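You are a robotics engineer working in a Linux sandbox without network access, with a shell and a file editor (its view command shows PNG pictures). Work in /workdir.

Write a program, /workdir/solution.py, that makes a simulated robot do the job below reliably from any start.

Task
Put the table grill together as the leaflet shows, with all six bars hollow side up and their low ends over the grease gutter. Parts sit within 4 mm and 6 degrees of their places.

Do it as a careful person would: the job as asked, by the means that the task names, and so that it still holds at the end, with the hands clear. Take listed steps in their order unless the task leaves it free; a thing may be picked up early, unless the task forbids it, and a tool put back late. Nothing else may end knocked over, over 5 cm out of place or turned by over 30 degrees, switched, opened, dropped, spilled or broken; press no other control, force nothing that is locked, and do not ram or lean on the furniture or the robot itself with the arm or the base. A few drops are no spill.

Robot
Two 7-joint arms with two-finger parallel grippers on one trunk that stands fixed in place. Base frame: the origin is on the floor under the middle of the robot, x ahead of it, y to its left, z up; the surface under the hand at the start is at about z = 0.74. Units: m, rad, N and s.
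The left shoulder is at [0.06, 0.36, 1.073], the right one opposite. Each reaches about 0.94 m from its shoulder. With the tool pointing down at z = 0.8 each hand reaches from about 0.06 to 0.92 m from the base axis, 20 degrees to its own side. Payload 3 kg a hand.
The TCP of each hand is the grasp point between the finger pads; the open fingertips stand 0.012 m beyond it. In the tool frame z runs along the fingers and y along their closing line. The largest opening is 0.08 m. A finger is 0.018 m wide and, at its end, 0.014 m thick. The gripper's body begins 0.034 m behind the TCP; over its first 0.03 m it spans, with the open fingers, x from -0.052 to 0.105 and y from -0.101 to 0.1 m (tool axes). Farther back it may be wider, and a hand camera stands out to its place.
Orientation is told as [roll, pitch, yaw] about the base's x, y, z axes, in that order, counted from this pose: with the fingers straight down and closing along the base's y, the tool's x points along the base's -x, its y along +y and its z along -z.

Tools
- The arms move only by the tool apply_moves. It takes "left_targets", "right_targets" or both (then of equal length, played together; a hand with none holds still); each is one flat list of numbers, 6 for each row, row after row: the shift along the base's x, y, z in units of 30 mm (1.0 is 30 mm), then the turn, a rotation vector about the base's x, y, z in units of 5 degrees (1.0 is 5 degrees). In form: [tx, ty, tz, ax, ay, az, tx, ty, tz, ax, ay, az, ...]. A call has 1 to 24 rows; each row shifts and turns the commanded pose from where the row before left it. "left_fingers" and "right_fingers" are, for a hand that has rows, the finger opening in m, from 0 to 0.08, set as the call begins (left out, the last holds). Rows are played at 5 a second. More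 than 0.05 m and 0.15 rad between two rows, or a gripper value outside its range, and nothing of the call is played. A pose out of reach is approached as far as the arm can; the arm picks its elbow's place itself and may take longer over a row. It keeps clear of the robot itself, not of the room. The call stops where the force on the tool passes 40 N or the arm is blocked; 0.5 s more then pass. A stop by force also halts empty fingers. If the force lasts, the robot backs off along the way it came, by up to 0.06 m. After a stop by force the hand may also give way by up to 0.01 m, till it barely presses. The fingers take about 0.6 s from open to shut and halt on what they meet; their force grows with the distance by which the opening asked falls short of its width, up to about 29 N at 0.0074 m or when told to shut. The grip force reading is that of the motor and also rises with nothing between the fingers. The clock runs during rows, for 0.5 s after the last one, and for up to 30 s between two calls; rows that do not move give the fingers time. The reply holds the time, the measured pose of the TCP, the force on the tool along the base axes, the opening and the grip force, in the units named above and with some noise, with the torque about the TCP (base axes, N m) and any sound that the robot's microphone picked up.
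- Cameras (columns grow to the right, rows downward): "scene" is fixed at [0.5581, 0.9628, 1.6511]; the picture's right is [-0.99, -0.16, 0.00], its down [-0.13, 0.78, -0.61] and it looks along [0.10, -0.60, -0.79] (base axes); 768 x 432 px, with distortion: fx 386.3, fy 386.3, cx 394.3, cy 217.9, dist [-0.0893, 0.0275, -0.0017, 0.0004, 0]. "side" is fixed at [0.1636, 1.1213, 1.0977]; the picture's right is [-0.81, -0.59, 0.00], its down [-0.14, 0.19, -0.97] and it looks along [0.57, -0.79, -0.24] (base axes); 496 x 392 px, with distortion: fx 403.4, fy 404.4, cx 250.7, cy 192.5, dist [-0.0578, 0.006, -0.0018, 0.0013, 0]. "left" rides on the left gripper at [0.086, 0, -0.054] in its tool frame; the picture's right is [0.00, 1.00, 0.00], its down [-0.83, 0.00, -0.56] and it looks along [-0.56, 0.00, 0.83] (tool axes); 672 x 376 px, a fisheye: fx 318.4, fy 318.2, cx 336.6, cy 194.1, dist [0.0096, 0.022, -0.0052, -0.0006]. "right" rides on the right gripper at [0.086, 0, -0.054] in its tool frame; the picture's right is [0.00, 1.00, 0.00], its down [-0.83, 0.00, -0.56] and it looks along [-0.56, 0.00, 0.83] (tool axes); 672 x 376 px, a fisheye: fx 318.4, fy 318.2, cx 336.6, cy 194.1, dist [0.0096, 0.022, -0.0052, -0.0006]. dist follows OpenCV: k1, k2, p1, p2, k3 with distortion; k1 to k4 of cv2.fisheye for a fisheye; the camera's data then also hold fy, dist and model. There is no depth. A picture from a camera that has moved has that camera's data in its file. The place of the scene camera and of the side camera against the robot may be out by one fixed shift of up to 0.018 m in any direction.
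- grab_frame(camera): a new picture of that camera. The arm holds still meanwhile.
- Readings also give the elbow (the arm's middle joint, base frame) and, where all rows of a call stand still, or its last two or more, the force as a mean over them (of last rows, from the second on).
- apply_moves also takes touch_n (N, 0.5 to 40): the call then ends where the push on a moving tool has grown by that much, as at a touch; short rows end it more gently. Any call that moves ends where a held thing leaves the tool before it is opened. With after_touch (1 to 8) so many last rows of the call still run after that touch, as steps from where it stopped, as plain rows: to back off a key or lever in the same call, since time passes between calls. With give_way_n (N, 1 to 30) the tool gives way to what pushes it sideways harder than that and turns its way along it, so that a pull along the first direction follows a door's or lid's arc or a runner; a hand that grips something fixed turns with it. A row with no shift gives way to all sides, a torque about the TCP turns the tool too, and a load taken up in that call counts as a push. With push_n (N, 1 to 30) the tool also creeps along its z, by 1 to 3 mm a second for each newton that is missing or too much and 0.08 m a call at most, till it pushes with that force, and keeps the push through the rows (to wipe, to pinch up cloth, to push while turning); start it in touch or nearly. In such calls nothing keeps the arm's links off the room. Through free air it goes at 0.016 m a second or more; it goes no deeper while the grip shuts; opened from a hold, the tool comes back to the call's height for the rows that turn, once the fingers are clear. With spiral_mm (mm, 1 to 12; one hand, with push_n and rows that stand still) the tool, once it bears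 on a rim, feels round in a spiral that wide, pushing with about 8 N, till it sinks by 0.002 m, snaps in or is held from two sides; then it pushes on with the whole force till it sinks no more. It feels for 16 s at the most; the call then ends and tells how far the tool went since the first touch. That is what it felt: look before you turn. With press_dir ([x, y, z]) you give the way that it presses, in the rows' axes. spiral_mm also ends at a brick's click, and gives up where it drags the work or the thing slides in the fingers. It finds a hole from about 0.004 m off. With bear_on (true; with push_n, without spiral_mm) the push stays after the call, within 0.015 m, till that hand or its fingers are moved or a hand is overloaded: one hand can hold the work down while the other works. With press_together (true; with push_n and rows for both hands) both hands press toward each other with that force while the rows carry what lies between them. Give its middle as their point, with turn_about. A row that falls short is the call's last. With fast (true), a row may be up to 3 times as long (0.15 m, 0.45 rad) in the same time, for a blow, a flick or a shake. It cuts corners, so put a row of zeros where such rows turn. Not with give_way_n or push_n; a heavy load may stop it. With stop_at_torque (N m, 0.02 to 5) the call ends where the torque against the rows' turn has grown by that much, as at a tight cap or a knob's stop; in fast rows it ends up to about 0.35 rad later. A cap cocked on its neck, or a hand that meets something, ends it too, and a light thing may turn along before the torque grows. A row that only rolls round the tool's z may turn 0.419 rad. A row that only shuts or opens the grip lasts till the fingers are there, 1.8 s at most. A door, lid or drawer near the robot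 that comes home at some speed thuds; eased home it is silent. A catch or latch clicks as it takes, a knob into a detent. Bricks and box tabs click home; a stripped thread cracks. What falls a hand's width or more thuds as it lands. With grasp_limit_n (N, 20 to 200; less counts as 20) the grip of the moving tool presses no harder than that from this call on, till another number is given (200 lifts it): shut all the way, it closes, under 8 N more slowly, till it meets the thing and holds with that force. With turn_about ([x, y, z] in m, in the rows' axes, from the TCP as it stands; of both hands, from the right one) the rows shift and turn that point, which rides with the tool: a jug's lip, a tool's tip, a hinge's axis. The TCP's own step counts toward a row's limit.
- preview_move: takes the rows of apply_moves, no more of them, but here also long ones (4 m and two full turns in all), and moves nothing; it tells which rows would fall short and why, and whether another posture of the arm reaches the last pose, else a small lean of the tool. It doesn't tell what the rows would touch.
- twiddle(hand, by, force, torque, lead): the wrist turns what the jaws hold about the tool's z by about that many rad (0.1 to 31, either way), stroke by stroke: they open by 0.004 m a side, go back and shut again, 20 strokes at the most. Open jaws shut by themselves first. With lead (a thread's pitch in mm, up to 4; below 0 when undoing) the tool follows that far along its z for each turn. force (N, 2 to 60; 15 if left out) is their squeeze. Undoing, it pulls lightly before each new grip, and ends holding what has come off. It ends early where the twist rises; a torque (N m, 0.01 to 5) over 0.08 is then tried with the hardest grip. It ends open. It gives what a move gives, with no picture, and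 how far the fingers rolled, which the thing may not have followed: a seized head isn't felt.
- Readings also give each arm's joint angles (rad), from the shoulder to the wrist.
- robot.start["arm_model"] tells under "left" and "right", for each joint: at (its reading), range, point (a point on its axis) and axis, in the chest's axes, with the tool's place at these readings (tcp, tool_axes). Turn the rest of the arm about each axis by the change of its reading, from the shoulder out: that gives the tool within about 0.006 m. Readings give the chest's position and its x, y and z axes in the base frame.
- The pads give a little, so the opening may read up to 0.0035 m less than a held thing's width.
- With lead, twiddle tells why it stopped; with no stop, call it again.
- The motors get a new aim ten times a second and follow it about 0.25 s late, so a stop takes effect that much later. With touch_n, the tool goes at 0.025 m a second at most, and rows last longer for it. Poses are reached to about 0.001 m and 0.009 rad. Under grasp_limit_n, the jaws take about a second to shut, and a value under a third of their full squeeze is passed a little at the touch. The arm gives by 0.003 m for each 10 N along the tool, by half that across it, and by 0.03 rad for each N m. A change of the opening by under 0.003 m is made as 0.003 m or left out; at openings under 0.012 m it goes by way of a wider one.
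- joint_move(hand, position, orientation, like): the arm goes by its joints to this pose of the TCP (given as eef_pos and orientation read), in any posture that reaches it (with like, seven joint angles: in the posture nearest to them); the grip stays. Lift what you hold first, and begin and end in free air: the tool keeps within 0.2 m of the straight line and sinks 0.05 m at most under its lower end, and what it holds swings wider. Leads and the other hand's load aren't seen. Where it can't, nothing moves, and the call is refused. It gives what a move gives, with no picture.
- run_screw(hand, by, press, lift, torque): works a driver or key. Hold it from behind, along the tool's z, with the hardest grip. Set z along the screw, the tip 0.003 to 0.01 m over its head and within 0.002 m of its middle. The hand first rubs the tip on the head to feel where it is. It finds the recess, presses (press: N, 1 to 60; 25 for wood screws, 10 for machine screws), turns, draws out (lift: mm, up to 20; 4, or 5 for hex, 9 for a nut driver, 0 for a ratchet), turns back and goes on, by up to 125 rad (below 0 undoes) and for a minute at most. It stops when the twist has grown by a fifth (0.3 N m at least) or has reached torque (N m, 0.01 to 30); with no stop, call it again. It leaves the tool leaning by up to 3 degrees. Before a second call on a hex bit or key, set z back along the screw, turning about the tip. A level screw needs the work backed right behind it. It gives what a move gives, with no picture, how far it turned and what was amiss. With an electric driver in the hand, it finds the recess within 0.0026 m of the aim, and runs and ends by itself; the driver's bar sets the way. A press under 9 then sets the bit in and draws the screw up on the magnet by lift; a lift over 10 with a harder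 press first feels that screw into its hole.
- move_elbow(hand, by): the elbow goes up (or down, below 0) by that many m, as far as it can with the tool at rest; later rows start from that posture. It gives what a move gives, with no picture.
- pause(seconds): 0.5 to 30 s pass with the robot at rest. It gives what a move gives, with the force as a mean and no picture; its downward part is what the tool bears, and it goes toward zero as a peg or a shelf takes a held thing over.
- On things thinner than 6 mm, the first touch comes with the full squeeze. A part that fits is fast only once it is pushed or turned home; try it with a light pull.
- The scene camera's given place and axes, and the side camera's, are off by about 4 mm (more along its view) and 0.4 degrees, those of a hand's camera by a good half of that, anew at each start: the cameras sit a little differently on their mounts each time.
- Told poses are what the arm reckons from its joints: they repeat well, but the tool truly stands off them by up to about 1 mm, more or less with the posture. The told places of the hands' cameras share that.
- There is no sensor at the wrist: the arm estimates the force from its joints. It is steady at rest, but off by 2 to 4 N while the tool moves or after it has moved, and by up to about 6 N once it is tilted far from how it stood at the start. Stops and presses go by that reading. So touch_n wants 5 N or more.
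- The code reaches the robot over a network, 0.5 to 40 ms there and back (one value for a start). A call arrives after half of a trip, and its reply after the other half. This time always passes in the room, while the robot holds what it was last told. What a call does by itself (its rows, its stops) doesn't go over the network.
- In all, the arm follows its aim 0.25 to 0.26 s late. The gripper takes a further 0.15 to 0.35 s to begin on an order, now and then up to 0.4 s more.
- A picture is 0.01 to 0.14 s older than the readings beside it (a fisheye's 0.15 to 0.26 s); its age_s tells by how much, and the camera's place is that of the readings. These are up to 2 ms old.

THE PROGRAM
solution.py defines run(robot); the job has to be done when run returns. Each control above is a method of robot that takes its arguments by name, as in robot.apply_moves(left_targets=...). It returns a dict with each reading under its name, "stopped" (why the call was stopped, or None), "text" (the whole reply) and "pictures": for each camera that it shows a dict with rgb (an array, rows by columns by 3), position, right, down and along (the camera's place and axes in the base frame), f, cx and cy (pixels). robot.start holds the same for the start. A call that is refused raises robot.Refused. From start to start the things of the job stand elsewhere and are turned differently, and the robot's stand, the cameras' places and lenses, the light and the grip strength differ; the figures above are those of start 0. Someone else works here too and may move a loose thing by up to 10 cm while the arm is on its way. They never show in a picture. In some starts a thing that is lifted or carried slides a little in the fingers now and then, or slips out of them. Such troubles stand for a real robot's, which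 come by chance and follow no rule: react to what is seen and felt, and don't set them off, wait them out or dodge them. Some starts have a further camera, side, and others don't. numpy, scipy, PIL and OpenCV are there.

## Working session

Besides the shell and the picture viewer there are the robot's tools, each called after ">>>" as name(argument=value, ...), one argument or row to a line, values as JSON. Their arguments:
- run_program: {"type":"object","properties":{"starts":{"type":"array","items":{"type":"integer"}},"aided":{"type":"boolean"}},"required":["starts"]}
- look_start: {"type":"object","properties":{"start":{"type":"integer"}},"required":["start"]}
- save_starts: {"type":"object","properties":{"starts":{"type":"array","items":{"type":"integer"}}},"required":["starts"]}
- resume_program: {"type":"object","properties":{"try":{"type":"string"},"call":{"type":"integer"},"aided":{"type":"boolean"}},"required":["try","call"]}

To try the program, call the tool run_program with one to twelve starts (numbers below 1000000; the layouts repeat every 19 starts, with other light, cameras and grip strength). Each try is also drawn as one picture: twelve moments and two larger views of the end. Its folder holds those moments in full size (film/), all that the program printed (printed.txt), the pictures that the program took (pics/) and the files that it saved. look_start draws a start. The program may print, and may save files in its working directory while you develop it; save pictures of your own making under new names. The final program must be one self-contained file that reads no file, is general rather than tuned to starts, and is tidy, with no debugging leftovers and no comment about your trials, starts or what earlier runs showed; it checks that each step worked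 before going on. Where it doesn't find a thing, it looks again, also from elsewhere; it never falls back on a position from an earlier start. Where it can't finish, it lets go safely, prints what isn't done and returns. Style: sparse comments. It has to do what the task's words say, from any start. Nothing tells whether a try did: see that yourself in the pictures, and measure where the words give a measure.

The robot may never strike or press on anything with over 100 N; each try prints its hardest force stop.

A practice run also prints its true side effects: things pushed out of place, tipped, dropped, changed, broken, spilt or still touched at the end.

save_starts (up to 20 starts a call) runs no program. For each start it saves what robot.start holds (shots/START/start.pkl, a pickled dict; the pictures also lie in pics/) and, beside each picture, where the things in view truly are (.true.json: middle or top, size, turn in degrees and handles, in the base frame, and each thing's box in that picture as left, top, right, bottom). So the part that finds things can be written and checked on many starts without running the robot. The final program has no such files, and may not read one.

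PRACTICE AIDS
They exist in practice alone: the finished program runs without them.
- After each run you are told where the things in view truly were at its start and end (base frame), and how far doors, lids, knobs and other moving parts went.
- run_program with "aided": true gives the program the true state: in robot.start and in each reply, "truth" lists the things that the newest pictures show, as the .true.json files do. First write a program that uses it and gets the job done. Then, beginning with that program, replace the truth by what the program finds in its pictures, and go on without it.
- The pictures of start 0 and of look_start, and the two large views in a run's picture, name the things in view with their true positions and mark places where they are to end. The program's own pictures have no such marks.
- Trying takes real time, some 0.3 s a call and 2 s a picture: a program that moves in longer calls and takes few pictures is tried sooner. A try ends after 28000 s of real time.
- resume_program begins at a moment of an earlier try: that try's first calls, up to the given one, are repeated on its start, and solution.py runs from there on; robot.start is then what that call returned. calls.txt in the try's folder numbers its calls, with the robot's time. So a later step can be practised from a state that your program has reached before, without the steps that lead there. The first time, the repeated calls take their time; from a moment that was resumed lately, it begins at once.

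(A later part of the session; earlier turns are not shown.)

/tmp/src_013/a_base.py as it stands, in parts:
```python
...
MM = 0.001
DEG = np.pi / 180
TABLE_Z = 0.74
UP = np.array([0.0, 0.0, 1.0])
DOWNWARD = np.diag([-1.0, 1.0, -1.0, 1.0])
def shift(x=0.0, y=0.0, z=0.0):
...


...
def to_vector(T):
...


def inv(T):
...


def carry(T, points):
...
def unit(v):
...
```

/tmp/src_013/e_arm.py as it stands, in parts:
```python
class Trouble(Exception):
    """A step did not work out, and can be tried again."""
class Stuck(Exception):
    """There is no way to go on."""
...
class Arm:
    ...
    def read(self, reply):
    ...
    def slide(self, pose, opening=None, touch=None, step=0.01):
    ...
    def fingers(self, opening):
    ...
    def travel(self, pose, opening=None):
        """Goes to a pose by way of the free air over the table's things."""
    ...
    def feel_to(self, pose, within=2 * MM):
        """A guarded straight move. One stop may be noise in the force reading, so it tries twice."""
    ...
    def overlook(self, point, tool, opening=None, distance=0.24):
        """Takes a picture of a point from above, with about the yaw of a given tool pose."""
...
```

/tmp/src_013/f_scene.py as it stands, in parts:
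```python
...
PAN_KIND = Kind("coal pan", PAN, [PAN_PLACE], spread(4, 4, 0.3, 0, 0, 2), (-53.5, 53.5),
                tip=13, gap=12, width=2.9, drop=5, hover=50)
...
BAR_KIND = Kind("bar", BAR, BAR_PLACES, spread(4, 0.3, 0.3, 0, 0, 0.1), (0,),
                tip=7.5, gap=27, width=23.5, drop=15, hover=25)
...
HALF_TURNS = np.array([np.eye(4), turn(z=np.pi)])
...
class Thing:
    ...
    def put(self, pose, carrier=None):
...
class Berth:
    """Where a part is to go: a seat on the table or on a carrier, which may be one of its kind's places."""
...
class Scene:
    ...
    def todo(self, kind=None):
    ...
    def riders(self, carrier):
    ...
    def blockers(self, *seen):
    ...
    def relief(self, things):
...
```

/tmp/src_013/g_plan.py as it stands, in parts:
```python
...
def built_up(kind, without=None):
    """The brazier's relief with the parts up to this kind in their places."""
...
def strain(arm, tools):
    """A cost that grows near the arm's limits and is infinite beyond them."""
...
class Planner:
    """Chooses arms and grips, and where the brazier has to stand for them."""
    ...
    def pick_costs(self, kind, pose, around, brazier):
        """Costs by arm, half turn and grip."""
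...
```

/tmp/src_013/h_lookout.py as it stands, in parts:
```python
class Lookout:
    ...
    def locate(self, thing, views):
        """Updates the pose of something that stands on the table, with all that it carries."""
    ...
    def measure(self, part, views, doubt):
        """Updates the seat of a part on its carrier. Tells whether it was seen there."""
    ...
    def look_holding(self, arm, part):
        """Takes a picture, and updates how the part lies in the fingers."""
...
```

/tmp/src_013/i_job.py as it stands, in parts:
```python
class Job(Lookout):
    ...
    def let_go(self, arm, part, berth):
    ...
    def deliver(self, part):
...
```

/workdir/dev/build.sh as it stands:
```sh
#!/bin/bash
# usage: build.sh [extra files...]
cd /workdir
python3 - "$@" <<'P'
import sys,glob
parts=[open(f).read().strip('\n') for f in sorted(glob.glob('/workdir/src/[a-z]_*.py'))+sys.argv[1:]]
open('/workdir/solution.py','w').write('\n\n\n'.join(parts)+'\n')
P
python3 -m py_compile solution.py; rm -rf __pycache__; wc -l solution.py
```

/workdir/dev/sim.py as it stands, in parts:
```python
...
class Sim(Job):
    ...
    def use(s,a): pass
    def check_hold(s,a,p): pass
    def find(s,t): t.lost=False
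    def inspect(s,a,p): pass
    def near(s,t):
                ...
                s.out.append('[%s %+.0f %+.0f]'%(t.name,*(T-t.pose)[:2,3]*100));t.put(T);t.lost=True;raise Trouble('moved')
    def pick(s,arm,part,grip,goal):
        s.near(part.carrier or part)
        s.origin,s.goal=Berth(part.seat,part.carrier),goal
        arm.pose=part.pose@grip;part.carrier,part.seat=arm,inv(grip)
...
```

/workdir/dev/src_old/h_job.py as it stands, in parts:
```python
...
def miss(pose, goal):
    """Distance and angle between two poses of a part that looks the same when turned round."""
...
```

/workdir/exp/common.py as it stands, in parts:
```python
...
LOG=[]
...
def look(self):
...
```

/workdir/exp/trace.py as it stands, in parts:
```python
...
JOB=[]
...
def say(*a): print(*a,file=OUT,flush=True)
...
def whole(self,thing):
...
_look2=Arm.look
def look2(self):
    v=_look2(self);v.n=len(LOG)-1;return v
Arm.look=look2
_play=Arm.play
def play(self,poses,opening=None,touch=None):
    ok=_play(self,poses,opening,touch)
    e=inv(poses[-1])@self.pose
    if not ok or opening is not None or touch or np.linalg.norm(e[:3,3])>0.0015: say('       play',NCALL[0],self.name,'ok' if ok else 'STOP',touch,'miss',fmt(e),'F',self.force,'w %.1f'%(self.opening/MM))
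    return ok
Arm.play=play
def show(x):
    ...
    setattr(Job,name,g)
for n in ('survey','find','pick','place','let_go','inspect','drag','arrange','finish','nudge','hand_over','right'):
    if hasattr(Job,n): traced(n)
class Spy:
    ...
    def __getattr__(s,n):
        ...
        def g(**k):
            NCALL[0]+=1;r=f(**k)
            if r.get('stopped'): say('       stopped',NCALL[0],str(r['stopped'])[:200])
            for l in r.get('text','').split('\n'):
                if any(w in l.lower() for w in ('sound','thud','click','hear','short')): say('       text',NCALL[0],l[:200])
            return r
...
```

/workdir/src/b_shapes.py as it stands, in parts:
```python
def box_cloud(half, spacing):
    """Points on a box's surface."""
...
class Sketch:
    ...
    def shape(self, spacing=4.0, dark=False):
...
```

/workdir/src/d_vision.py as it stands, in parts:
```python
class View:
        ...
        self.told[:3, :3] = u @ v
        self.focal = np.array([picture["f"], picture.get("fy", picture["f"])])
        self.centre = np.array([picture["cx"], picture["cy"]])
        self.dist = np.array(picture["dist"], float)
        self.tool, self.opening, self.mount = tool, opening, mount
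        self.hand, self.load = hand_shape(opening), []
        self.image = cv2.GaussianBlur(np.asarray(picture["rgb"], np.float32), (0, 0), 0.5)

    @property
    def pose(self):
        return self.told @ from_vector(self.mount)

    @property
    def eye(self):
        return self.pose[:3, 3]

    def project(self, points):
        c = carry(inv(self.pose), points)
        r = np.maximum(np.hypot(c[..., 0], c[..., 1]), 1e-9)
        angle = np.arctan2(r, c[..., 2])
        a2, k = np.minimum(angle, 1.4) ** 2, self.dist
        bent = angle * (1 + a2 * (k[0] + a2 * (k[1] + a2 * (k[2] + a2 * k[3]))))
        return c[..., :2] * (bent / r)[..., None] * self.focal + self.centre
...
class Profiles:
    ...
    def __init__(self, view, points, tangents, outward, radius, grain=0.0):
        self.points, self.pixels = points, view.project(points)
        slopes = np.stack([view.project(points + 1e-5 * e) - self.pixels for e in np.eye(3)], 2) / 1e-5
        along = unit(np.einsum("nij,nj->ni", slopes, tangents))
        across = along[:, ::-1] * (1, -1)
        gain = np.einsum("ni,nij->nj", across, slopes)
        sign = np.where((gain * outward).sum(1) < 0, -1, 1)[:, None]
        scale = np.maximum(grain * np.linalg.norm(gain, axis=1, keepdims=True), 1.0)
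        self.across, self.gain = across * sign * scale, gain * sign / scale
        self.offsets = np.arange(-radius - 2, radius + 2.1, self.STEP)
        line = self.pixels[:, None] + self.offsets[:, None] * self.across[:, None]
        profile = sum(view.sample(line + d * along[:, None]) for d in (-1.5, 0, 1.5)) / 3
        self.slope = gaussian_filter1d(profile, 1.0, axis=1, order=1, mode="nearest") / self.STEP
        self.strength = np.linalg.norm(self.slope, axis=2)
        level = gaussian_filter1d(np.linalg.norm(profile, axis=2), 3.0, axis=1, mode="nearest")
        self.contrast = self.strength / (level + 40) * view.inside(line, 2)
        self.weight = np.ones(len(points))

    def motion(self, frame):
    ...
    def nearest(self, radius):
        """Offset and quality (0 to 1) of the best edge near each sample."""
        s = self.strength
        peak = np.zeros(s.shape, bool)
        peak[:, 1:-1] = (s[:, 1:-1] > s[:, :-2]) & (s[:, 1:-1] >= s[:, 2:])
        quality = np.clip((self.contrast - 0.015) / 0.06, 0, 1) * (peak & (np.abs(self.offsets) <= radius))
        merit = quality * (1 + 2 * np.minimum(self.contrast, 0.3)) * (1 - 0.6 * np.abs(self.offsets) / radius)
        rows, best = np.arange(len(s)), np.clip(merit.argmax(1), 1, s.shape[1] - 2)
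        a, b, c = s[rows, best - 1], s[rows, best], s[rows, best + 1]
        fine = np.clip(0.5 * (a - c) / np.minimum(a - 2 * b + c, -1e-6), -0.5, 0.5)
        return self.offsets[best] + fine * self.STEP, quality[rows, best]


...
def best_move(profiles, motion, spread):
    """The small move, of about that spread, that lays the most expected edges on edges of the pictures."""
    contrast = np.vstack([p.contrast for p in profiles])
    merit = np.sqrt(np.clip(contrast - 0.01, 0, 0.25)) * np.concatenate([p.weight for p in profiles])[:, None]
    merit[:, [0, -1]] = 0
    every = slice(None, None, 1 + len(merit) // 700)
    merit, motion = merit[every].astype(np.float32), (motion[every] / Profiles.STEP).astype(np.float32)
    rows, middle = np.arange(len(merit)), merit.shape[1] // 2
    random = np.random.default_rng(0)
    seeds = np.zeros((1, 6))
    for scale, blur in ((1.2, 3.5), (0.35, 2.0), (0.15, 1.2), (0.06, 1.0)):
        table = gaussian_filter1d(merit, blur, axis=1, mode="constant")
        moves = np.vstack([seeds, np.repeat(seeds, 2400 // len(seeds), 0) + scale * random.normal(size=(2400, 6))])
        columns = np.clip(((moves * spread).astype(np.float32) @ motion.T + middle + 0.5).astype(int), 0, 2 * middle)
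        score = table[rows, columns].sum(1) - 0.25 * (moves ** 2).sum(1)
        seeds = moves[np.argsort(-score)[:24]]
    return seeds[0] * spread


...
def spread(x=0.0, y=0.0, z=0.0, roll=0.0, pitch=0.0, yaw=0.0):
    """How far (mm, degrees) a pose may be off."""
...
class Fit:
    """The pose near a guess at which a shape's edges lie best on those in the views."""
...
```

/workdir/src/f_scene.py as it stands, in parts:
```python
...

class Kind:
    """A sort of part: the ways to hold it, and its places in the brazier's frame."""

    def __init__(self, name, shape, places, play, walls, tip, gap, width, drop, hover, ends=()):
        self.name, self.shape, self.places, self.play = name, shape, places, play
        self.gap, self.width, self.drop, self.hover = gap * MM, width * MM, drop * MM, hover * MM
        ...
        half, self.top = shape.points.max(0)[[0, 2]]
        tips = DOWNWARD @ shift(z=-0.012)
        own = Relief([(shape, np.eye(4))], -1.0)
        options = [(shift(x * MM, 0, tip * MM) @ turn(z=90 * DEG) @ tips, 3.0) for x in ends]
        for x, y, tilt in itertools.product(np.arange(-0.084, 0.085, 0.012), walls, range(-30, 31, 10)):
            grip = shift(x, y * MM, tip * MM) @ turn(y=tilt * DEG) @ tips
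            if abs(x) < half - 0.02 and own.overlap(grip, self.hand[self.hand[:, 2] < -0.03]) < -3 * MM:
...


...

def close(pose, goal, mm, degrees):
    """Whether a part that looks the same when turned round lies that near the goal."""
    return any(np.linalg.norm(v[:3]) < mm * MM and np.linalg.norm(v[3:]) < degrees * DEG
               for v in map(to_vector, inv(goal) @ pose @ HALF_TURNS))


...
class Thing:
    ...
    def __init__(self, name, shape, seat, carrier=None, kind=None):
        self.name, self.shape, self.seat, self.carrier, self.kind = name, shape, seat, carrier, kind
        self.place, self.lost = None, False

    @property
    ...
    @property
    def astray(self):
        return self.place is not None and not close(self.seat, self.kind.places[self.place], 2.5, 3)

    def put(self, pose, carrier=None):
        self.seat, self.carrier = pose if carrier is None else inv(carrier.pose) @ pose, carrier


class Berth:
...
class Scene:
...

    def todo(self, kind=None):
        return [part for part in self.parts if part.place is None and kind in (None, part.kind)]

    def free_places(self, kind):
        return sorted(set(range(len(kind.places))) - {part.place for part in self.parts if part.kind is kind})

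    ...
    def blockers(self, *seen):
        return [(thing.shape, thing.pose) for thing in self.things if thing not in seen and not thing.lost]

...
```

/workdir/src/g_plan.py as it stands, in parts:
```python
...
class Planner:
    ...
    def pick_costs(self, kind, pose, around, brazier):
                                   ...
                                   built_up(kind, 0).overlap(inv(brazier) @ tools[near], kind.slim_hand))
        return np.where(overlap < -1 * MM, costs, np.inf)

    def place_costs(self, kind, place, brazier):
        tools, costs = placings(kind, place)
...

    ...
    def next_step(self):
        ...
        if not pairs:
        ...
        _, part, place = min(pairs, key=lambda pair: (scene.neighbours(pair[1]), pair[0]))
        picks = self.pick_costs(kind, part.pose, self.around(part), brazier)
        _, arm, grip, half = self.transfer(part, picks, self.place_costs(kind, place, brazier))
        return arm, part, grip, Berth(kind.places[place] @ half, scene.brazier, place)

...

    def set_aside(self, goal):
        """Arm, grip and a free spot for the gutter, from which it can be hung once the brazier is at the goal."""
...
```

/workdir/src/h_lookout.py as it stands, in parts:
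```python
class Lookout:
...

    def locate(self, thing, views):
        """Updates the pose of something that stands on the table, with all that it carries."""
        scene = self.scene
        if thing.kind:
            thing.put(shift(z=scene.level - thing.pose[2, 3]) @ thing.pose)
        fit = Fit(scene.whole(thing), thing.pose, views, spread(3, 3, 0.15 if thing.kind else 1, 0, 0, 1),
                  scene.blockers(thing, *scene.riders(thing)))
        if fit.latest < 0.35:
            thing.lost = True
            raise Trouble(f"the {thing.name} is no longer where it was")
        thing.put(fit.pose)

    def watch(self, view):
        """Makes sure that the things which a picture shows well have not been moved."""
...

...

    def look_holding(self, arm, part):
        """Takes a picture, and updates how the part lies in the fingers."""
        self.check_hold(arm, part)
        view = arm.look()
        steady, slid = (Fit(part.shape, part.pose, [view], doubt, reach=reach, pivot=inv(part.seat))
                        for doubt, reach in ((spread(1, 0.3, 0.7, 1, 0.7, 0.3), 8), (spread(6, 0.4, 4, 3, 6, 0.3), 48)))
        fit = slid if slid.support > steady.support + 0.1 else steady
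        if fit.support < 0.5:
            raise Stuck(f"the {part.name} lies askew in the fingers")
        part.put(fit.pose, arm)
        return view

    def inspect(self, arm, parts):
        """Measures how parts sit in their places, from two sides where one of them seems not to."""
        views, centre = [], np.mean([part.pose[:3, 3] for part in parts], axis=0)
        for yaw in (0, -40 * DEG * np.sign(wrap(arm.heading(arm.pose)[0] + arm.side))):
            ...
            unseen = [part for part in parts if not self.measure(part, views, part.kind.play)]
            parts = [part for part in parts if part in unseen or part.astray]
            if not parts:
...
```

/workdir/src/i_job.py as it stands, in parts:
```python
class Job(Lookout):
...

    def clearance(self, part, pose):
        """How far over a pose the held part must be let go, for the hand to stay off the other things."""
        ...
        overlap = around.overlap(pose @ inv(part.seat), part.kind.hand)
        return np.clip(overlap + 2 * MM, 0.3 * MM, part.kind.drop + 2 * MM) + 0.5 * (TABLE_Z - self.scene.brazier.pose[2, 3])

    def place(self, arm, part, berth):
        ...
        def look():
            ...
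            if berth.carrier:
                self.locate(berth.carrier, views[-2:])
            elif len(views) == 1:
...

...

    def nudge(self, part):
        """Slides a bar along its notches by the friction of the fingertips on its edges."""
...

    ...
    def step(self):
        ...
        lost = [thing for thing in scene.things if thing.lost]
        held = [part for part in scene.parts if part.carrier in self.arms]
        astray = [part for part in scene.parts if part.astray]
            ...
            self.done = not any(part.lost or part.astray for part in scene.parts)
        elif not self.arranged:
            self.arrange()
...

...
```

```bash
cd /workdir; cat > dev/ed.py <<'E'
def sub(f,a,b,n=1):
    f='/workdir/'+(f if '/' in f else 'src/'+[x for x in __import__('os').listdir('/workdir/src') if x.startswith(f+'_')][0])
    s=open(f).read();assert s.count(a)>=1,(f,a);open(f,'w').write(s.replace(a,b) if n==0 else s.replace(a,b,n))
def between(f,a,b,new):
    f='/workdir/'+(f if '/' in f else 'src/'+[x for x in __import__('os').listdir('/workdir/src') if x.startswith(f+'_')][0])
    s=open(f).read();i=s.index(a);j=s.index(b,i) if b else len(s);open(f,'w').write(s[:i]+new+s[j:])
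E
cd dev; python3 - <<'E'
from ed import *
sub('d','''        self.weight = np.ones(len(points))
''','''        self.peak = np.zeros(self.strength.shape, bool)
        self.peak[:, 1:-1] = (self.strength[:, 1:-1] > self.strength[:, :-2]) & (np.diff(self.strength)[:, 1:] <= 0)
        self.weight = np.ones(len(points))
''')
sub('d','''        peak = np.zeros(s.shape, bool)
        peak[:, 1:-1] = (s[:, 1:-1] > s[:, :-2]) & (s[:, 1:-1] >= s[:, 2:])
''','')
sub('d',"(peak & (np.abs(self.offsets)","(self.peak & (np.abs(self.offsets)")
sub('d','''    contrast = np.vstack([p.contrast for p in profiles])
    merit = np.sqrt(np.clip(contrast - 0.01, 0, 0.25)) * np.concatenate([p.weight for p in profiles])[:, None]
''','''    contrast = np.vstack([p.contrast * p.peak for p in profiles])
    merit = 2 * np.clip((contrast - 0.012) / 0.04, 0, 1) * (1 + np.minimum(contrast, 0.3))
    merit *= np.concatenate([p.weight for p in profiles])[:, None]
''')
sub('d',"((1.2, 3.5), (0.35, 2.0), (0.15, 1.2), (0.06, 1.0))","((1.2, 4.0), (0.35, 2.6), (0.15, 1.8), (0.06, 1.6))")

# scene
between('f','    @property\n    def level','    def todo','')
sub('f','''        return [(thing.shape, thing.pose) for thing in self.things if thing not in seen and not thing.lost]''',
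'''        return [(thing.shape, thing.pose) for thing in self.things if not (thing in seen or thing.lost or thing.held)]''')
sub('f','''    @property
    def astray(self):
        return self.place is not None and not close(self.seat, self.kind.places[self.place], 2.5, 3)
''','''    @property
    def held(self):
        return isinstance(self.carrier, Arm)

    def sits(self, mm, degrees):
        return self.place is not None and close(self.seat, self.kind.places[self.place], mm, degrees)
''')
sub('f',"        self.place, self.lost = None, False\n","        self.place, self.lost, self.corrections, self.failed_grips = None, False, 0, []\n")
sub('f','''    def free_places''','''    def astray(self):
        """The placed parts that are off and can still be got at."""
        placed = [part for part in self.parts if part.place is not None]
        return [part for part in placed if part.kind is placed[-1].kind and part.corrections < 5
                and not part.sits(2.0 + 0.4 * part.corrections, 3)]

    def free_places''')
sub('f',"grip = shift(x, y * MM, tip * MM) @ turn","grip = shift(x, y * MM, (tip + 0.1 * abs(tilt)) * MM) @ turn")
sub('f','''        tips = DOWNWARD @ shift(z=-0.012)
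''','''        self.rim = box_cloud(shape.points.max(0) * (1, 1, 0), 0.006) + self.top * UP
''')
sub('f',"@ tips","@ TIPS",0)
sub('f','class Kind:','TIPS = DOWNWARD @ shift(z=-0.012)\n\n\nclass Kind:')
sub('f','''    return any(np.linalg.norm(v[:3]) < mm * MM and np.linalg.norm(v[3:]) < degrees * DEG
               for v in map(to_vector, inv(goal) @ pose @ HALF_TURNS))''','''    miss = to_vector(inv(facing(goal, pose)) @ pose)
    return np.linalg.norm(miss[:3]) < mm * MM and np.linalg.norm(miss[3:]) < degrees * DEG''')
sub('f','''def close(pose, goal, mm, degrees):
    """Whether a part that looks the same when turned round lies that near the goal."""
''','''def facing(goal, pose):
    """The goal, turned round if that brings it nearer to the pose. Each part looks the same both ways."""
    return goal @ HALF_TURNS[int(goal[:3, 0] @ pose[:3, 0] < 0)]


def close(pose, goal, mm, degrees):
''')

# planner
sub('g','''        return np.where(overlap < -1 * MM, costs, np.inf)
''','''        margin = 0.0 if brazier is self.scene.brazier.pose else 0.008 * unit((brazier - pose)[:3, 3] * (1, 1, 0))
        overhung = built_up(kind, 0).overlap(inv(brazier), carry(pose, kind.rim) + margin) > 0
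        return np.where((overlap < -1 * MM) & ~overhung, costs, np.inf)
''')
sub('g','''        picks = self.pick_costs(kind, part.pose, self.around(part), brazier)
        _, arm''','''        picks = self.pick_costs(kind, part.pose, self.around(part), brazier) + self.shunned(part, kind.grips)
        _, arm''')
sub('g','''    def place_costs''','''    def shunned(self, part, grips):
        """Costs by arm, half turn and grip for being like a grip that has failed on the part."""
        costs = np.zeros((2, 2, len(grips)))
        for arm, failed in part.failed_grips:
            apart = (HALF_TURNS[:, None] @ grips - failed)[..., :3, :] * (1, 1, 1, 25)
            costs[self.arms.index(arm)] += 2 * np.exp(-(apart ** 2).sum((2, 3)))
        return costs

    def place_costs''')
sub('g','''    def set_aside''','''    def regrip(self, tray, goal):
        """An arm, a shallow grip on a tray that is near its goal, and the tool's pose to come down at."""
        scene, kind = self.scene, tray.kind
        grips = shift(z=kind.top - 0.008 - carry(kind.grips, np.array([[0, 0, 0.012]]))[..., 2].min()) @ kind.grips
        both = HALF_TURNS[:, None] @ grips
        starts, ends = tray.pose @ both, goal @ both
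        aside = ((ends - starts)[..., :3, 3] * starts[..., :3, 1]).sum(-1, keepdims=True)
        starts[..., :3, 3] += np.clip(aside, -3 * MM, 3 * MM) * starts[..., :3, 1]
        around = scene.relief([thing for thing in scene.things if thing is not tray])
        overlap = np.maximum(around.overlap(starts, kind.hand), around.overlap(ends, kind.hand))
        costs = np.array([strain(arm, starts) for arm in self.arms]) + self.shunned(tray, grips)
        costs += kind.costs + 500 * np.clip(overlap + 4 * MM, 0, None)
        arm, half, grip = np.unravel_index(costs.argmin(), costs.shape)
        return self.arms[arm], both[half, grip], starts[half, grip]

    def set_aside''')

# lookout
between('h','    def locate','    def watch','''    def locate(self, thing, views):
        """Updates the pose of something that stands on the table, with all that it carries. A later view refines it."""
        scene, first = self.scene, len(views) == 1
        guess = shift(z=TABLE_Z - thing.pose[2, 3]) @ thing.pose
        doubt = spread(3, 3, 0.5, 0, 0, 1) if thing.kind else spread(3, 3, 1, 0, 0, 1) if first else spread(1, 1, 1, 0, 0, 0.3)
        fit = Fit(scene.whole(thing), guess, views, doubt, scene.blockers(thing, *scene.riders(thing)))
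        if fit.latest < 0.45:
            thing.lost = True
            raise Trouble(f"the {thing.name} is no longer where it was")
        thing.put(fit.pose)

''')
between('h','    def look_holding','    def inspect','''    def look_holding(self, arm, part):
        """Takes a picture, and updates how the part lies in the fingers."""
        self.check_hold(arm, part)
        view = arm.look()
        steady, slid = (Fit(part.shape, part.pose, [view], doubt, self.scene.blockers(), reach, inv(part.seat))
                        for doubt, reach in ((spread(1.5, 0.3, 0.7, 1, 0.7, 0.3), 8), (spread(6, 0.4, 4, 3, 6, 0.3), 32)))
        fit = slid if slid.support > steady.support + 0.1 else steady
        if steady.count > 15:
            if fit.support < 0.5:
                raise Stuck(f"the {part.name} lies askew in the fingers")
            part.put(fit.pose, arm)
        view.load = [(part.shape, part.pose)]
        return view

''')
sub('h',"part in unseen or part.astray","part in unseen or not part.sits(1.5, 2)")

# job
between('i','    def pick','    def clearance','''    def grasp(self, arm, part, grip, tool):
        if arm.feel_to(tool):
            arm.fingers(0.0)
            if abs(arm.opening - part.kind.width) < 1.5 * MM:
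                return
            arm.fingers(part.kind.gap)
        part.failed_grips.append((arm, grip))
        raise Trouble(f"the fingers did not get hold of the {part.name}")

    def pick(self, arm, part, grip, goal):
        kind, base = part.kind, part.carrier or part
        self.use(arm)
        hover = shift(z=kind.top - carry(grip, [0, 0, 0.012])[2] + 0.014)
        views = [arm.overlook(part.pose[:3, 3], part.pose @ grip, kind.gap)]
        self.locate(base, views)
        arm.travel(hover @ part.pose @ grip)
        views.append(arm.look())
        self.locate(base, views)
        if base is not part and not self.measure(part, views, spread(2, 0.7, 1, 1, 0.3, 0.3)):
            part.lost = True
            raise Trouble(f"the {part.name} is no longer where it was")
        arm.slide(shift(z=-5 * MM) @ hover @ part.pose @ grip)
        self.grasp(arm, part, grip, part.pose @ grip)
        self.origin, self.goal = Berth(part.seat, part.carrier), goal
        part.carrier, part.seat = arm, inv(grip)
        arm.slide(shift(z=0.04) @ arm.aim, step=0.005)

''')
sub('i'," + 0.5 * (TABLE_Z - self.scene.brazier.pose[2, 3])","")
sub('i',"self.locate(berth.carrier, views[-2:])","self.locate(berth.carrier, views[:1] + views[1:][-1:])")
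sub('i','''    def nudge(self, part):''','''    def adjust(self, tray):
        """Takes a placed tray by its rim again and shifts it by what it is off."""
        brazier, kind = self.scene.brazier, tray.kind
        seat = facing(kind.places[tray.place], tray.seat)
        arm, grip, start = Planner(self.scene, self.arms).regrip(tray, brazier.pose @ seat)
        start = inv(brazier.pose) @ start
        self.use(arm)
        views = [arm.overlook(brazier.pose[:3, 3] + 0.06 * UP, brazier.pose @ start, kind.gap)]
        self.locate(brazier, views)
        arm.travel(shift(z=0.03) @ brazier.pose @ start)
        self.locate(brazier, views + [arm.look()])
        arm.slide(shift(z=0.02) @ brazier.pose @ start)
        self.grasp(arm, tray, grip, brazier.pose @ start)
        goal = brazier.pose @ seat @ grip
        arm.play([shift(z=2 * MM) @ pose for pose in [arm.aim] + arm.between(arm.aim, goal, 0.002)] + [goal])
        self.let_go(arm, tray, Berth(seat, brazier, tray.place))
        self.inspect(arm, [tray])

    def nudge(self, part):''')
between('i','        held = [part','        elif not self.arranged','''        held = [part for part in scene.parts if part.held]
        astray = scene.astray()
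        if lost:
            self.arranged = False
            self.find(lost[0])
        elif held:
            self.deliver(held[0])
        elif astray:
            astray[0].corrections += 1
            (self.nudge if astray[0].kind is BAR_KIND else self.adjust)(astray[0])
        elif not scene.todo():
            arm = min(self.arms, key=lambda arm: np.linalg.norm((arm.pose - scene.brazier.pose)[:3, 3]))
            self.use(arm)
            self.inspect(arm, [part for part in scene.parts if part.kind is not PAN_KIND])
            self.done = not scene.todo() and not scene.astray()
''')
sub('exp/trace.py',"'nudge',","'nudge','adjust',")
sub('exp/trace.py','''            if r.get('stopped')''','''            if 'truth' in r and n=='grab_frame': TRUTH[:]=[r['truth']]
            if r.get('stopped')''')
sub('exp/trace.py','''    v=_look2(self);v.n=len(LOG)-1;return v''','''    v=_look2(self);v.n=len(LOG)-1
    if TRUTH:
        LOG[-1]['truth']=[[t['name'],t['centre'],t['yaw']] for t in TRUTH[0]]
        for p in (JOB[0].scene.riders(self) if JOB and JOB[0].scene else []):
            c=[t['centre'] for t in TRUTH[0] if p.name.split()[-1] in t['name']]
            mid=carry(p.pose,[0,0,p.kind.top/2])
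            if c: c=np.array(min(c,key=lambda c:np.linalg.norm(c-mid)));say('   truth held',v.n,p.name,(carry(inv(self.pose),c)/MM).round(1),'off',(((c-mid)@p.pose[:3,:3])/MM).round(1))
    return v
TRUTH=[]''')
E
cd ..; dev/build.sh exp/common.py exp/trace.py; cd dev; sed -i 's/part.astray/False/' sim.py; (OMP_NUM_THREADS=1 python3 sim.py none 0 0 1 2 3 4 5 6 7 8 9 > o2.txt &); OMP_NUM_THREADS=1 python3 sim.py none 0 10 11 12 13 14 15 16 17 18; sleep 8; cat o2.txt
```

```text
1491 solution.py
10 ok g-L dragL(-10,-0) c0L r1L r0L g0L b0R b1L b2L b3L b4L b5L 10s
11 ok c0L r1L r0L g0R b3R b4R b5R b2R b1R b0R 4s
12 ok dragL(-8,2) c0L r0L r1L g0L b4L b3L b2L b1L b5R b0L 5s
13 ok dragL(-8,-0) c0L r1L r0L g0L b0L b1L b5R b4R b3R b2R 5s
14 ok c0L r1L r0L g0R b5R b4L b3L b2L b1L b0L 2s
15 ok c0L r1L r0L g0L b3R b4R b5R b1L b2L b0L 5s
16 ok dragL(-4,4) c0L r1L r0L g0L b5L b2L b4L b3L b1L b0L 6s
17 ok g-R dragR(-10,-0) c0L r0L r1L g0L b3R b1R b4R b0R b5R b2R 10s
18 ok g-L dragL(-14,-4) c0L r1L r0L g0L b4R b3R b2R b5R b1R b0R 10s
0 ok c0L r1L r0L g0L b0L b4L b3L b2L b1L b5R 3s
1 ok g-R dragL(-8,-8) c0L r1L r0L g0L b5R b3R b4R b1R b2R b0L 11s
2 ok dragL(-4,4) c0L r0L r1L g0R b2L b1L b3R b4R b5R b0L 5s
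3 ok g-R dragL(-12,-0) c0L r0L r1L g0R b2R b5R b4R b3R b1R b0R 9s
4 ok c0L r1L r0L g0L b3L b2L b1L b0L b5R b4R 3s
5 ok g-R dragL(-16,4) c0L r0L r1L g0R b4R b2R b5R b3R b1R b0R 9s
6 ok g-L dragL(-16,-0) c0L r1L r0L g0L b4R b3R b5R b2R b1L b0L 10s
7 ok g-L dragL(-18,2) c0L r0L r1L g0L b5R b1R b2R b3R b4R b0L 8s
```

```bash
cd /workdir; ls; wc -l src/*; cat dev/o2.txt | tail -20; cat src/a_base.py src/b_shapes.py src/c_parts.py
```

```text
dev
exp
pics
runs
shots
solution.py
src
start0
   58 src/a_base.py
   87 src/b_shapes.py
  121 src/c_parts.py
  266 src/d_vision.py
  120 src/e_arm.py
  175 src/f_scene.py
  217 src/g_plan.py
  117 src/h_lookout.py
  205 src/i_job.py
 1366 total
0 ok c0L r1L r0L g0L b0L b4L b3L b2L b1L b5R 3s
1 ok g-R dragL(-8,-8) c0L r1L r0L g0L b5R b3R b4R b1R b2R b0L 11s
2 ok dragL(-4,4) c0L r0L r1L g0R b2L b1L b3R b4R b5R b0L 5s
3 ok g-R dragL(-12,-0) c0L r0L r1L g0R b2R b5R b4R b3R b1R b0R 9s
4 ok c0L r1L r0L g0L b3L b2L b1L b0L b5R b4R 3s
5 ok g-R dragL(-16,4) c0L r0L r1L g0R b4R b2R b5R b3R b1R b0R 9s
6 ok g-L dragL(-16,-0) c0L r1L r0L g0L b4R b3R b5R b2R b1L b0L 10s
7 ok g-L dragL(-18,2) c0L r0L r1L g0L b5R b1R b2R b3R b4R b0L 8s
8 ok dragL(-12,-2) c0L r0L r1L g0L b1R b2R b0R b5L b3L b4L 9s
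9 ok g-L dragL(-12,-0) c0L r0L r1L g0L b5R b1R b4R b3R b2R b0R 8s
import functools
import itertools

import cv2
import numpy as np
from scipy.ndimage import gaussian_filter1d
from scipy.optimize import linear_sum_assignment
from scipy.spatial.transform import Rotation

MM = 0.001
DEG = np.pi / 180
TABLE_Z = 0.74
UP = np.array([0.0, 0.0, 1.0])
DOWNWARD = np.diag([-1.0, 1.0, -1.0, 1.0])


def shift(x=0.0, y=0.0, z=0.0):
    T = np.eye(4)
    T[:3, 3] = x, y, z
    return T


def turn(x=0.0, y=0.0, z=0.0):
    T = np.eye(4)
    T[:3, :3] = Rotation.from_rotvec([x, y, z]).as_matrix()
    return T


def from_vector(v):
    return shift(*v[:3]) @ turn(*v[3:])


def to_vector(T):
    return np.r_[T[:3, 3], Rotation.from_matrix(T[:3, :3]).as_rotvec()]


def inv(T):
    return np.linalg.inv(T)


def carry(T, points):
    if T.ndim > 2:
        return points @ T[..., :3, :3].swapaxes(-1, -2) + T[..., None, :3, 3]
    return np.asarray(points) @ T[:3, :3].T + T[:3, 3]


def yaw_of(T):
    return np.arctan2(T[1, 0], T[0, 0])


def wrap(angle):
    return (angle + np.pi) % (2 * np.pi) - np.pi


def unit(v):
    return v / np.maximum(np.linalg.norm(v, axis=-1, keepdims=True), 1e-12)


def box_cloud(half, spacing):
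    """Points on a box's surface."""
    axes = [np.linspace(-h, h, int(np.ceil(2 * h / spacing)) + 1) for h in half]
    grid = np.stack(np.meshgrid(*axes), -1).reshape(-1, 3)
    return grid[(np.abs(grid) > half - 1e-9).any(1)]


class Shape:
    """Solid boxes, and samples of edges: point, direction, both faces' normals and whether the thing is dark."""

    def __init__(self, boxes, edges=()):
        self.boxes, self.edges = boxes, np.reshape(edges, (-1, 13))
        self.frames = np.array([inv(frame) for frame, _ in boxes])
        self.halves = np.array([half for _, half in boxes])
        self.points, self.tangents, self.n1, self.n2 = (self.edges[:, i:i + 3] for i in (0, 3, 6, 9))
        self.dark = self.edges[:, 12] > 0

    def cloud(self):
        return np.vstack([carry(frame, box_cloud(half, 3.5 * MM)) for frame, half in self.boxes])

    def in_boxes(self, points):
        return carry(self.frames, points)

    def contains(self, points):
        return (np.abs(self.in_boxes(points)) < self.halves[:, None]).all(2).any(0)

    def cuts(self, eye, points, near=0.0, far=1.0, margin=0.0):
        """Which rays from the eye meet the shape between these fractions of the way to the points."""
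        start = self.in_boxes(eye[None])
        ray = self.in_boxes(points) - start
        ray[np.abs(ray) < 1e-12] = 1e-12
        half = self.halves[:, None] + margin
        a, b = (-half - start) / ray, (half - start) / ray
        return (np.maximum(np.minimum(a, b).max(2), near) < np.minimum(np.maximum(a, b).min(2), far)).any(0)


def joined(items):
    """One shape from (shape, pose) pairs."""
    edges = [np.c_[carry(T, s.points), np.hstack([v @ T[:3, :3].T for v in (s.tangents, s.n1, s.n2)]), s.dark]
             for s, T in items]
    return Shape([(T @ frame, half) for s, T in items for frame, half in s.boxes], np.vstack(edges))


class Sketch:
    """Builds a shape from measures in mm."""

    def __init__(self):
        self.boxes, self.lines = [], []

    def solid(self, lo, hi, frame=np.eye(4)):
        lo, hi = np.array(lo) * MM, np.array(hi) * MM
        self.boxes.append((frame @ shift(*(lo + hi) / 2), np.abs(hi - lo) / 2))

    def prism(self, outline, axis, lo, hi):
        """Edges of an anticlockwise outline that is drawn out along an axis."""
        u, v, w = np.eye(3)[[i for i in range(3) if i != axis] + [axis]]
        corners = [a * u + b * v for a, b in outline]
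        sides = [unit(b - a) for a, b in zip(corners, corners[1:] + corners[:1])]
        normals = [s @ v * u - s @ u * v for s in sides]
        for i, a in enumerate(corners):
            b = corners[(i + 1) % len(corners)]
            self.lines += [(a + lo * w, b + lo * w, normals[i], -w), (a + hi * w, b + hi * w, normals[i], w)]
            if sides[i] @ normals[i - 1] < -0.5:
                self.lines.append((a + lo * w, a + hi * w, normals[i - 1], normals[i]))

    def block(self, lo, hi):
        lo, hi = np.minimum(lo, hi), np.maximum(lo, hi)
        self.solid(lo, hi)
        self.prism([(lo[0], lo[1]), (hi[0], lo[1]), (hi[0], hi[1]), (lo[0], hi[1])], 2, lo[2], hi[2])

    def hollow(self, length, width, z):
        """The creases between a floor and the four walls round it."""
        corners = np.array([(-length, -width, z), (length, -width, z), (length, width, z), (-length, width, z)])
        self.lines += [(a, b, UP, np.cross(UP, unit(b - a))) for a, b in zip(corners, np.roll(corners, -1, 0))]

    def shape(self, spacing=4.0, dark=False):
        rows = []
        for a, b, n1, n2 in self.lines:
            length = np.linalg.norm(b - a)
            count = int(np.clip(length / spacing, 2, 36)) if length > 4.5 else 0
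            rows += [np.r_[(a + (b - a) * s / length) * MM, (b - a) / length, n1, n2, dark]
                     for s in np.linspace(2.2, length - 2.2, count)]
        s = Shape(self.boxes, rows)
        probes = (s.n1 + s.n2, s.n1 - 0.3 * s.n2, s.n2 - 0.3 * s.n1)
        front, *sides = (s.contains(s.points + 0.4 * MM * probe) for probe in probes)
        return Shape(self.boxes, s.edges[~front & (sides[0] == sides[1])])
def brazier_shape(length=118.0, width=83.0, wall=4.0, foot=21.0, floor=24.0, front=62.0, rear=80.0, top=98.0,
                  slot_y=60.0, slot=4.0, front_seat=74.0, rear_seat=82.0, hook_x=75.0, hook_w=7.0,
                  hook_z=58.0, hook_y=119.0, lip=67.0):
    """x along the rails, y from the hooks to the rear wall, z up from the table."""
    s = Sketch()
    inner = length - wall
    s.solid((-length, -width, foot), (length, width, floor))
    s.block((-inner, -width, foot), (inner, wall - width, front))
    s.block((-inner, width - wall, foot), (inner, width, rear))
    steps = [(-width, top), (-slot_y - slot, front_seat), (-slot_y + slot, top),
             (slot_y - slot, rear_seat), (slot_y + slot, top), (width, top)]
    spans = [(a, b, z) for (a, z), (b, _) in zip(steps, steps[1:])]
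    outline = [(-width, foot), (width, foot)] + [p for a, b, z in spans[::-1] for p in ((b, z), (a, z))]
    s.hollow(inner, width - wall, floor)
    for side in (-1, 1):
        lo, hi = sorted((side * inner, side * length))
        s.prism(outline, 0, lo, hi)
        for a, b, z in spans:
            s.solid((lo, a, foot), (hi, b, z))
        x = side * hook_x
        s.block((x - hook_w, 3 - hook_y, hook_z - 4), (x + hook_w, -width, hook_z))
        s.block((x - hook_w, -hook_y, hook_z - 4), (x + hook_w, 3 - hook_y, lip))
        s.solid((side * 138, -45, 52), (side * 154, 45, 68))
        for y in (-62, 62):
            s.solid((side * 90, y - 8, 0), (side * 106, y + 8, foot))
    return s.shape(dark=True)


def tray_shape(length, width, height, wall=2.8):
    s = Sketch()
    s.solid((-length, -width, 0), (length, width, wall))
    for side in (-1, 1):
        s.block((-length, side * width, 0), (length, side * (width - wall), height))
        s.block((side * length, wall - width, 0), (side * (length - wall), width - wall, height))
    return s.shape()


def rail_shape(length=128.0, half=3.0, top=42.0, depth=9.0, ear=12.0, body=113.0, foot=109.0):
    s = Sketch()
    notches = [p for x in np.arange(90, -91, -36) for p in ((x + depth, top), (x, top - depth), (x - depth, top))]
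    end = [(foot, 0), (body, 7), (body, ear), (length, ear), (length, top)]
    s.prism(end + notches + [(-x, z) for x, z in end[::-1]], 1, -half, half)
    s.solid((-foot, -half, 0), (foot, half, ear))
    s.solid((-length, -half, ear), (length, half, top - depth))
    for x in np.arange(-108, 109, 36):
        s.solid((x - 9, -half, top - depth), (x + 9, half, top))
    return s.shape(3.0)


def bar_shape(length=95.0, edge=12.0, rim=3.3):
    """x along the bar, z up from the keel of the V."""
    s = Sketch()
    s.prism([(0, 0), (edge, edge), (edge, edge + rim), (0, rim), (-edge, edge + rim), (-edge, edge)], 0, -length, length)
    leg, sheet = edge * 2 ** 0.5, rim / 2 ** 0.5
    s.solid((-length, 0, 0), (length, leg, sheet), turn(x=45 * DEG))
    s.solid((-length, 0, 0), (length, sheet, leg), turn(x=45 * DEG))
    for side in (-1, 1):
        s.solid((-length, side * (edge - 0.3), edge), (length, side * edge, edge + rim))
    return s.shape(2.5, dark=True)


def rail_stand_shape():
    s = Sketch()
    s.block((-95, -50, 0), (95, 50, 10))
    for x, y, side in itertools.product((-75, 75), (-25, 25), (-1, 1)):
        s.block((x - 12, y + side * 3.5, 10), (x + 12, y + side * 15.5, 24))
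    return s.shape()


def bar_stand_shape():
    s = Sketch()
    s.solid((-70, -120, 0), (70, 120, 8))
    for x in (-60, 60):
        s.solid((x - 6, -120, 8), (x + 6, 120, 20))
        for y in range(-120, 121, 40):
            s.solid((x - 6, max(y - 12, -120), 20), (x + 6, min(y + 12, 120), 28))
    return Shape(s.boxes)


def hand_shape(opening):
    s = Sketch()
    gap = opening / 2 / MM
    for side in (-1, 1):
        s.solid((-9, side * gap, -6), (9, side * (gap + 14), 11))
        s.solid((-9, side * (gap + 8), -14), (9, side * (gap + 19), -6))
        s.solid((-10, side * (gap + 12), -24), (10, side * (gap + 24), -14))
        s.solid((-11, side * (gap + 4), -34), (11, side * (gap + 27), -24))
    s.solid((-28, -101, -130), (28, 101, -34))
    return Shape(s.boxes)


def fingertip_edges(opening):
    """Points and directions, in the tool frame, of the fingertips' edges that the hand's camera sees."""
    lines = [((9, 2, 8.85), (9, 7.7, 8.85)), ((9, 9.2, -4.7), (9, 9.2, 7.3)), ((9, 14.1, -4.7), (9, 14.1, 7.3)),
             ((9, 3, -6.2), (9, 7.7, -6.2)), ((-8.4, 2, -6.2), (-8.4, 7.2, -6.2)), ((-6.4, 8.2, -6.2), (7, 8.2, -6.2))]
    one = np.array(lines) * MM + (0, opening / 2, 0)
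    ends = np.vstack([one, one * (1, -1, 1)])
    points = np.linspace(ends[:, 0], ends[:, 1], 8, axis=1).reshape(-1, 3)
    return points, np.repeat(unit(ends[:, 1] - ends[:, 0]), 8, axis=0)


BRAZIER = brazier_shape()
PAN = tray_shape(101.9, 54.9, 27.2)
GUTTER = tray_shape(109.9, 13.9, 19.2)
RAIL = rail_shape()
BAR = bar_shape()
RAIL_STAND = rail_stand_shape()
BAR_STAND = bar_stand_shape()
RAIL_SEATS = [shift(0, y, 0.010) for y in (-0.025, 0.025)]
BAR_SEATS = [shift(0, y, 0.021) for y in np.linspace(-0.1, 0.1, 6)]
RAIL_SET = joined([(RAIL_STAND, np.eye(4))] + [(RAIL, seat) for seat in RAIL_SEATS])
BAR_SET = joined([(BAR_STAND, np.eye(4))] + [(BAR, seat) for seat in BAR_SEATS])

# The places in the brazier's frame, as the leaflet shows them.
PAN_PLACE = shift(0, 0, 0.024)
RAIL_PLACES = [shift(0, 0.060, 0.070), shift(0, -0.060, 0.062)]
GUTTER_PLACE = shift(0, -0.0995, 0.058)
BAR_PLACES = [shift(x, -0.012, 0.0984) @ turn(x=np.arctan2(8, 120)) @ turn(z=90 * DEG)
              for x in np.linspace(-0.09, 0.09, 6)]
```

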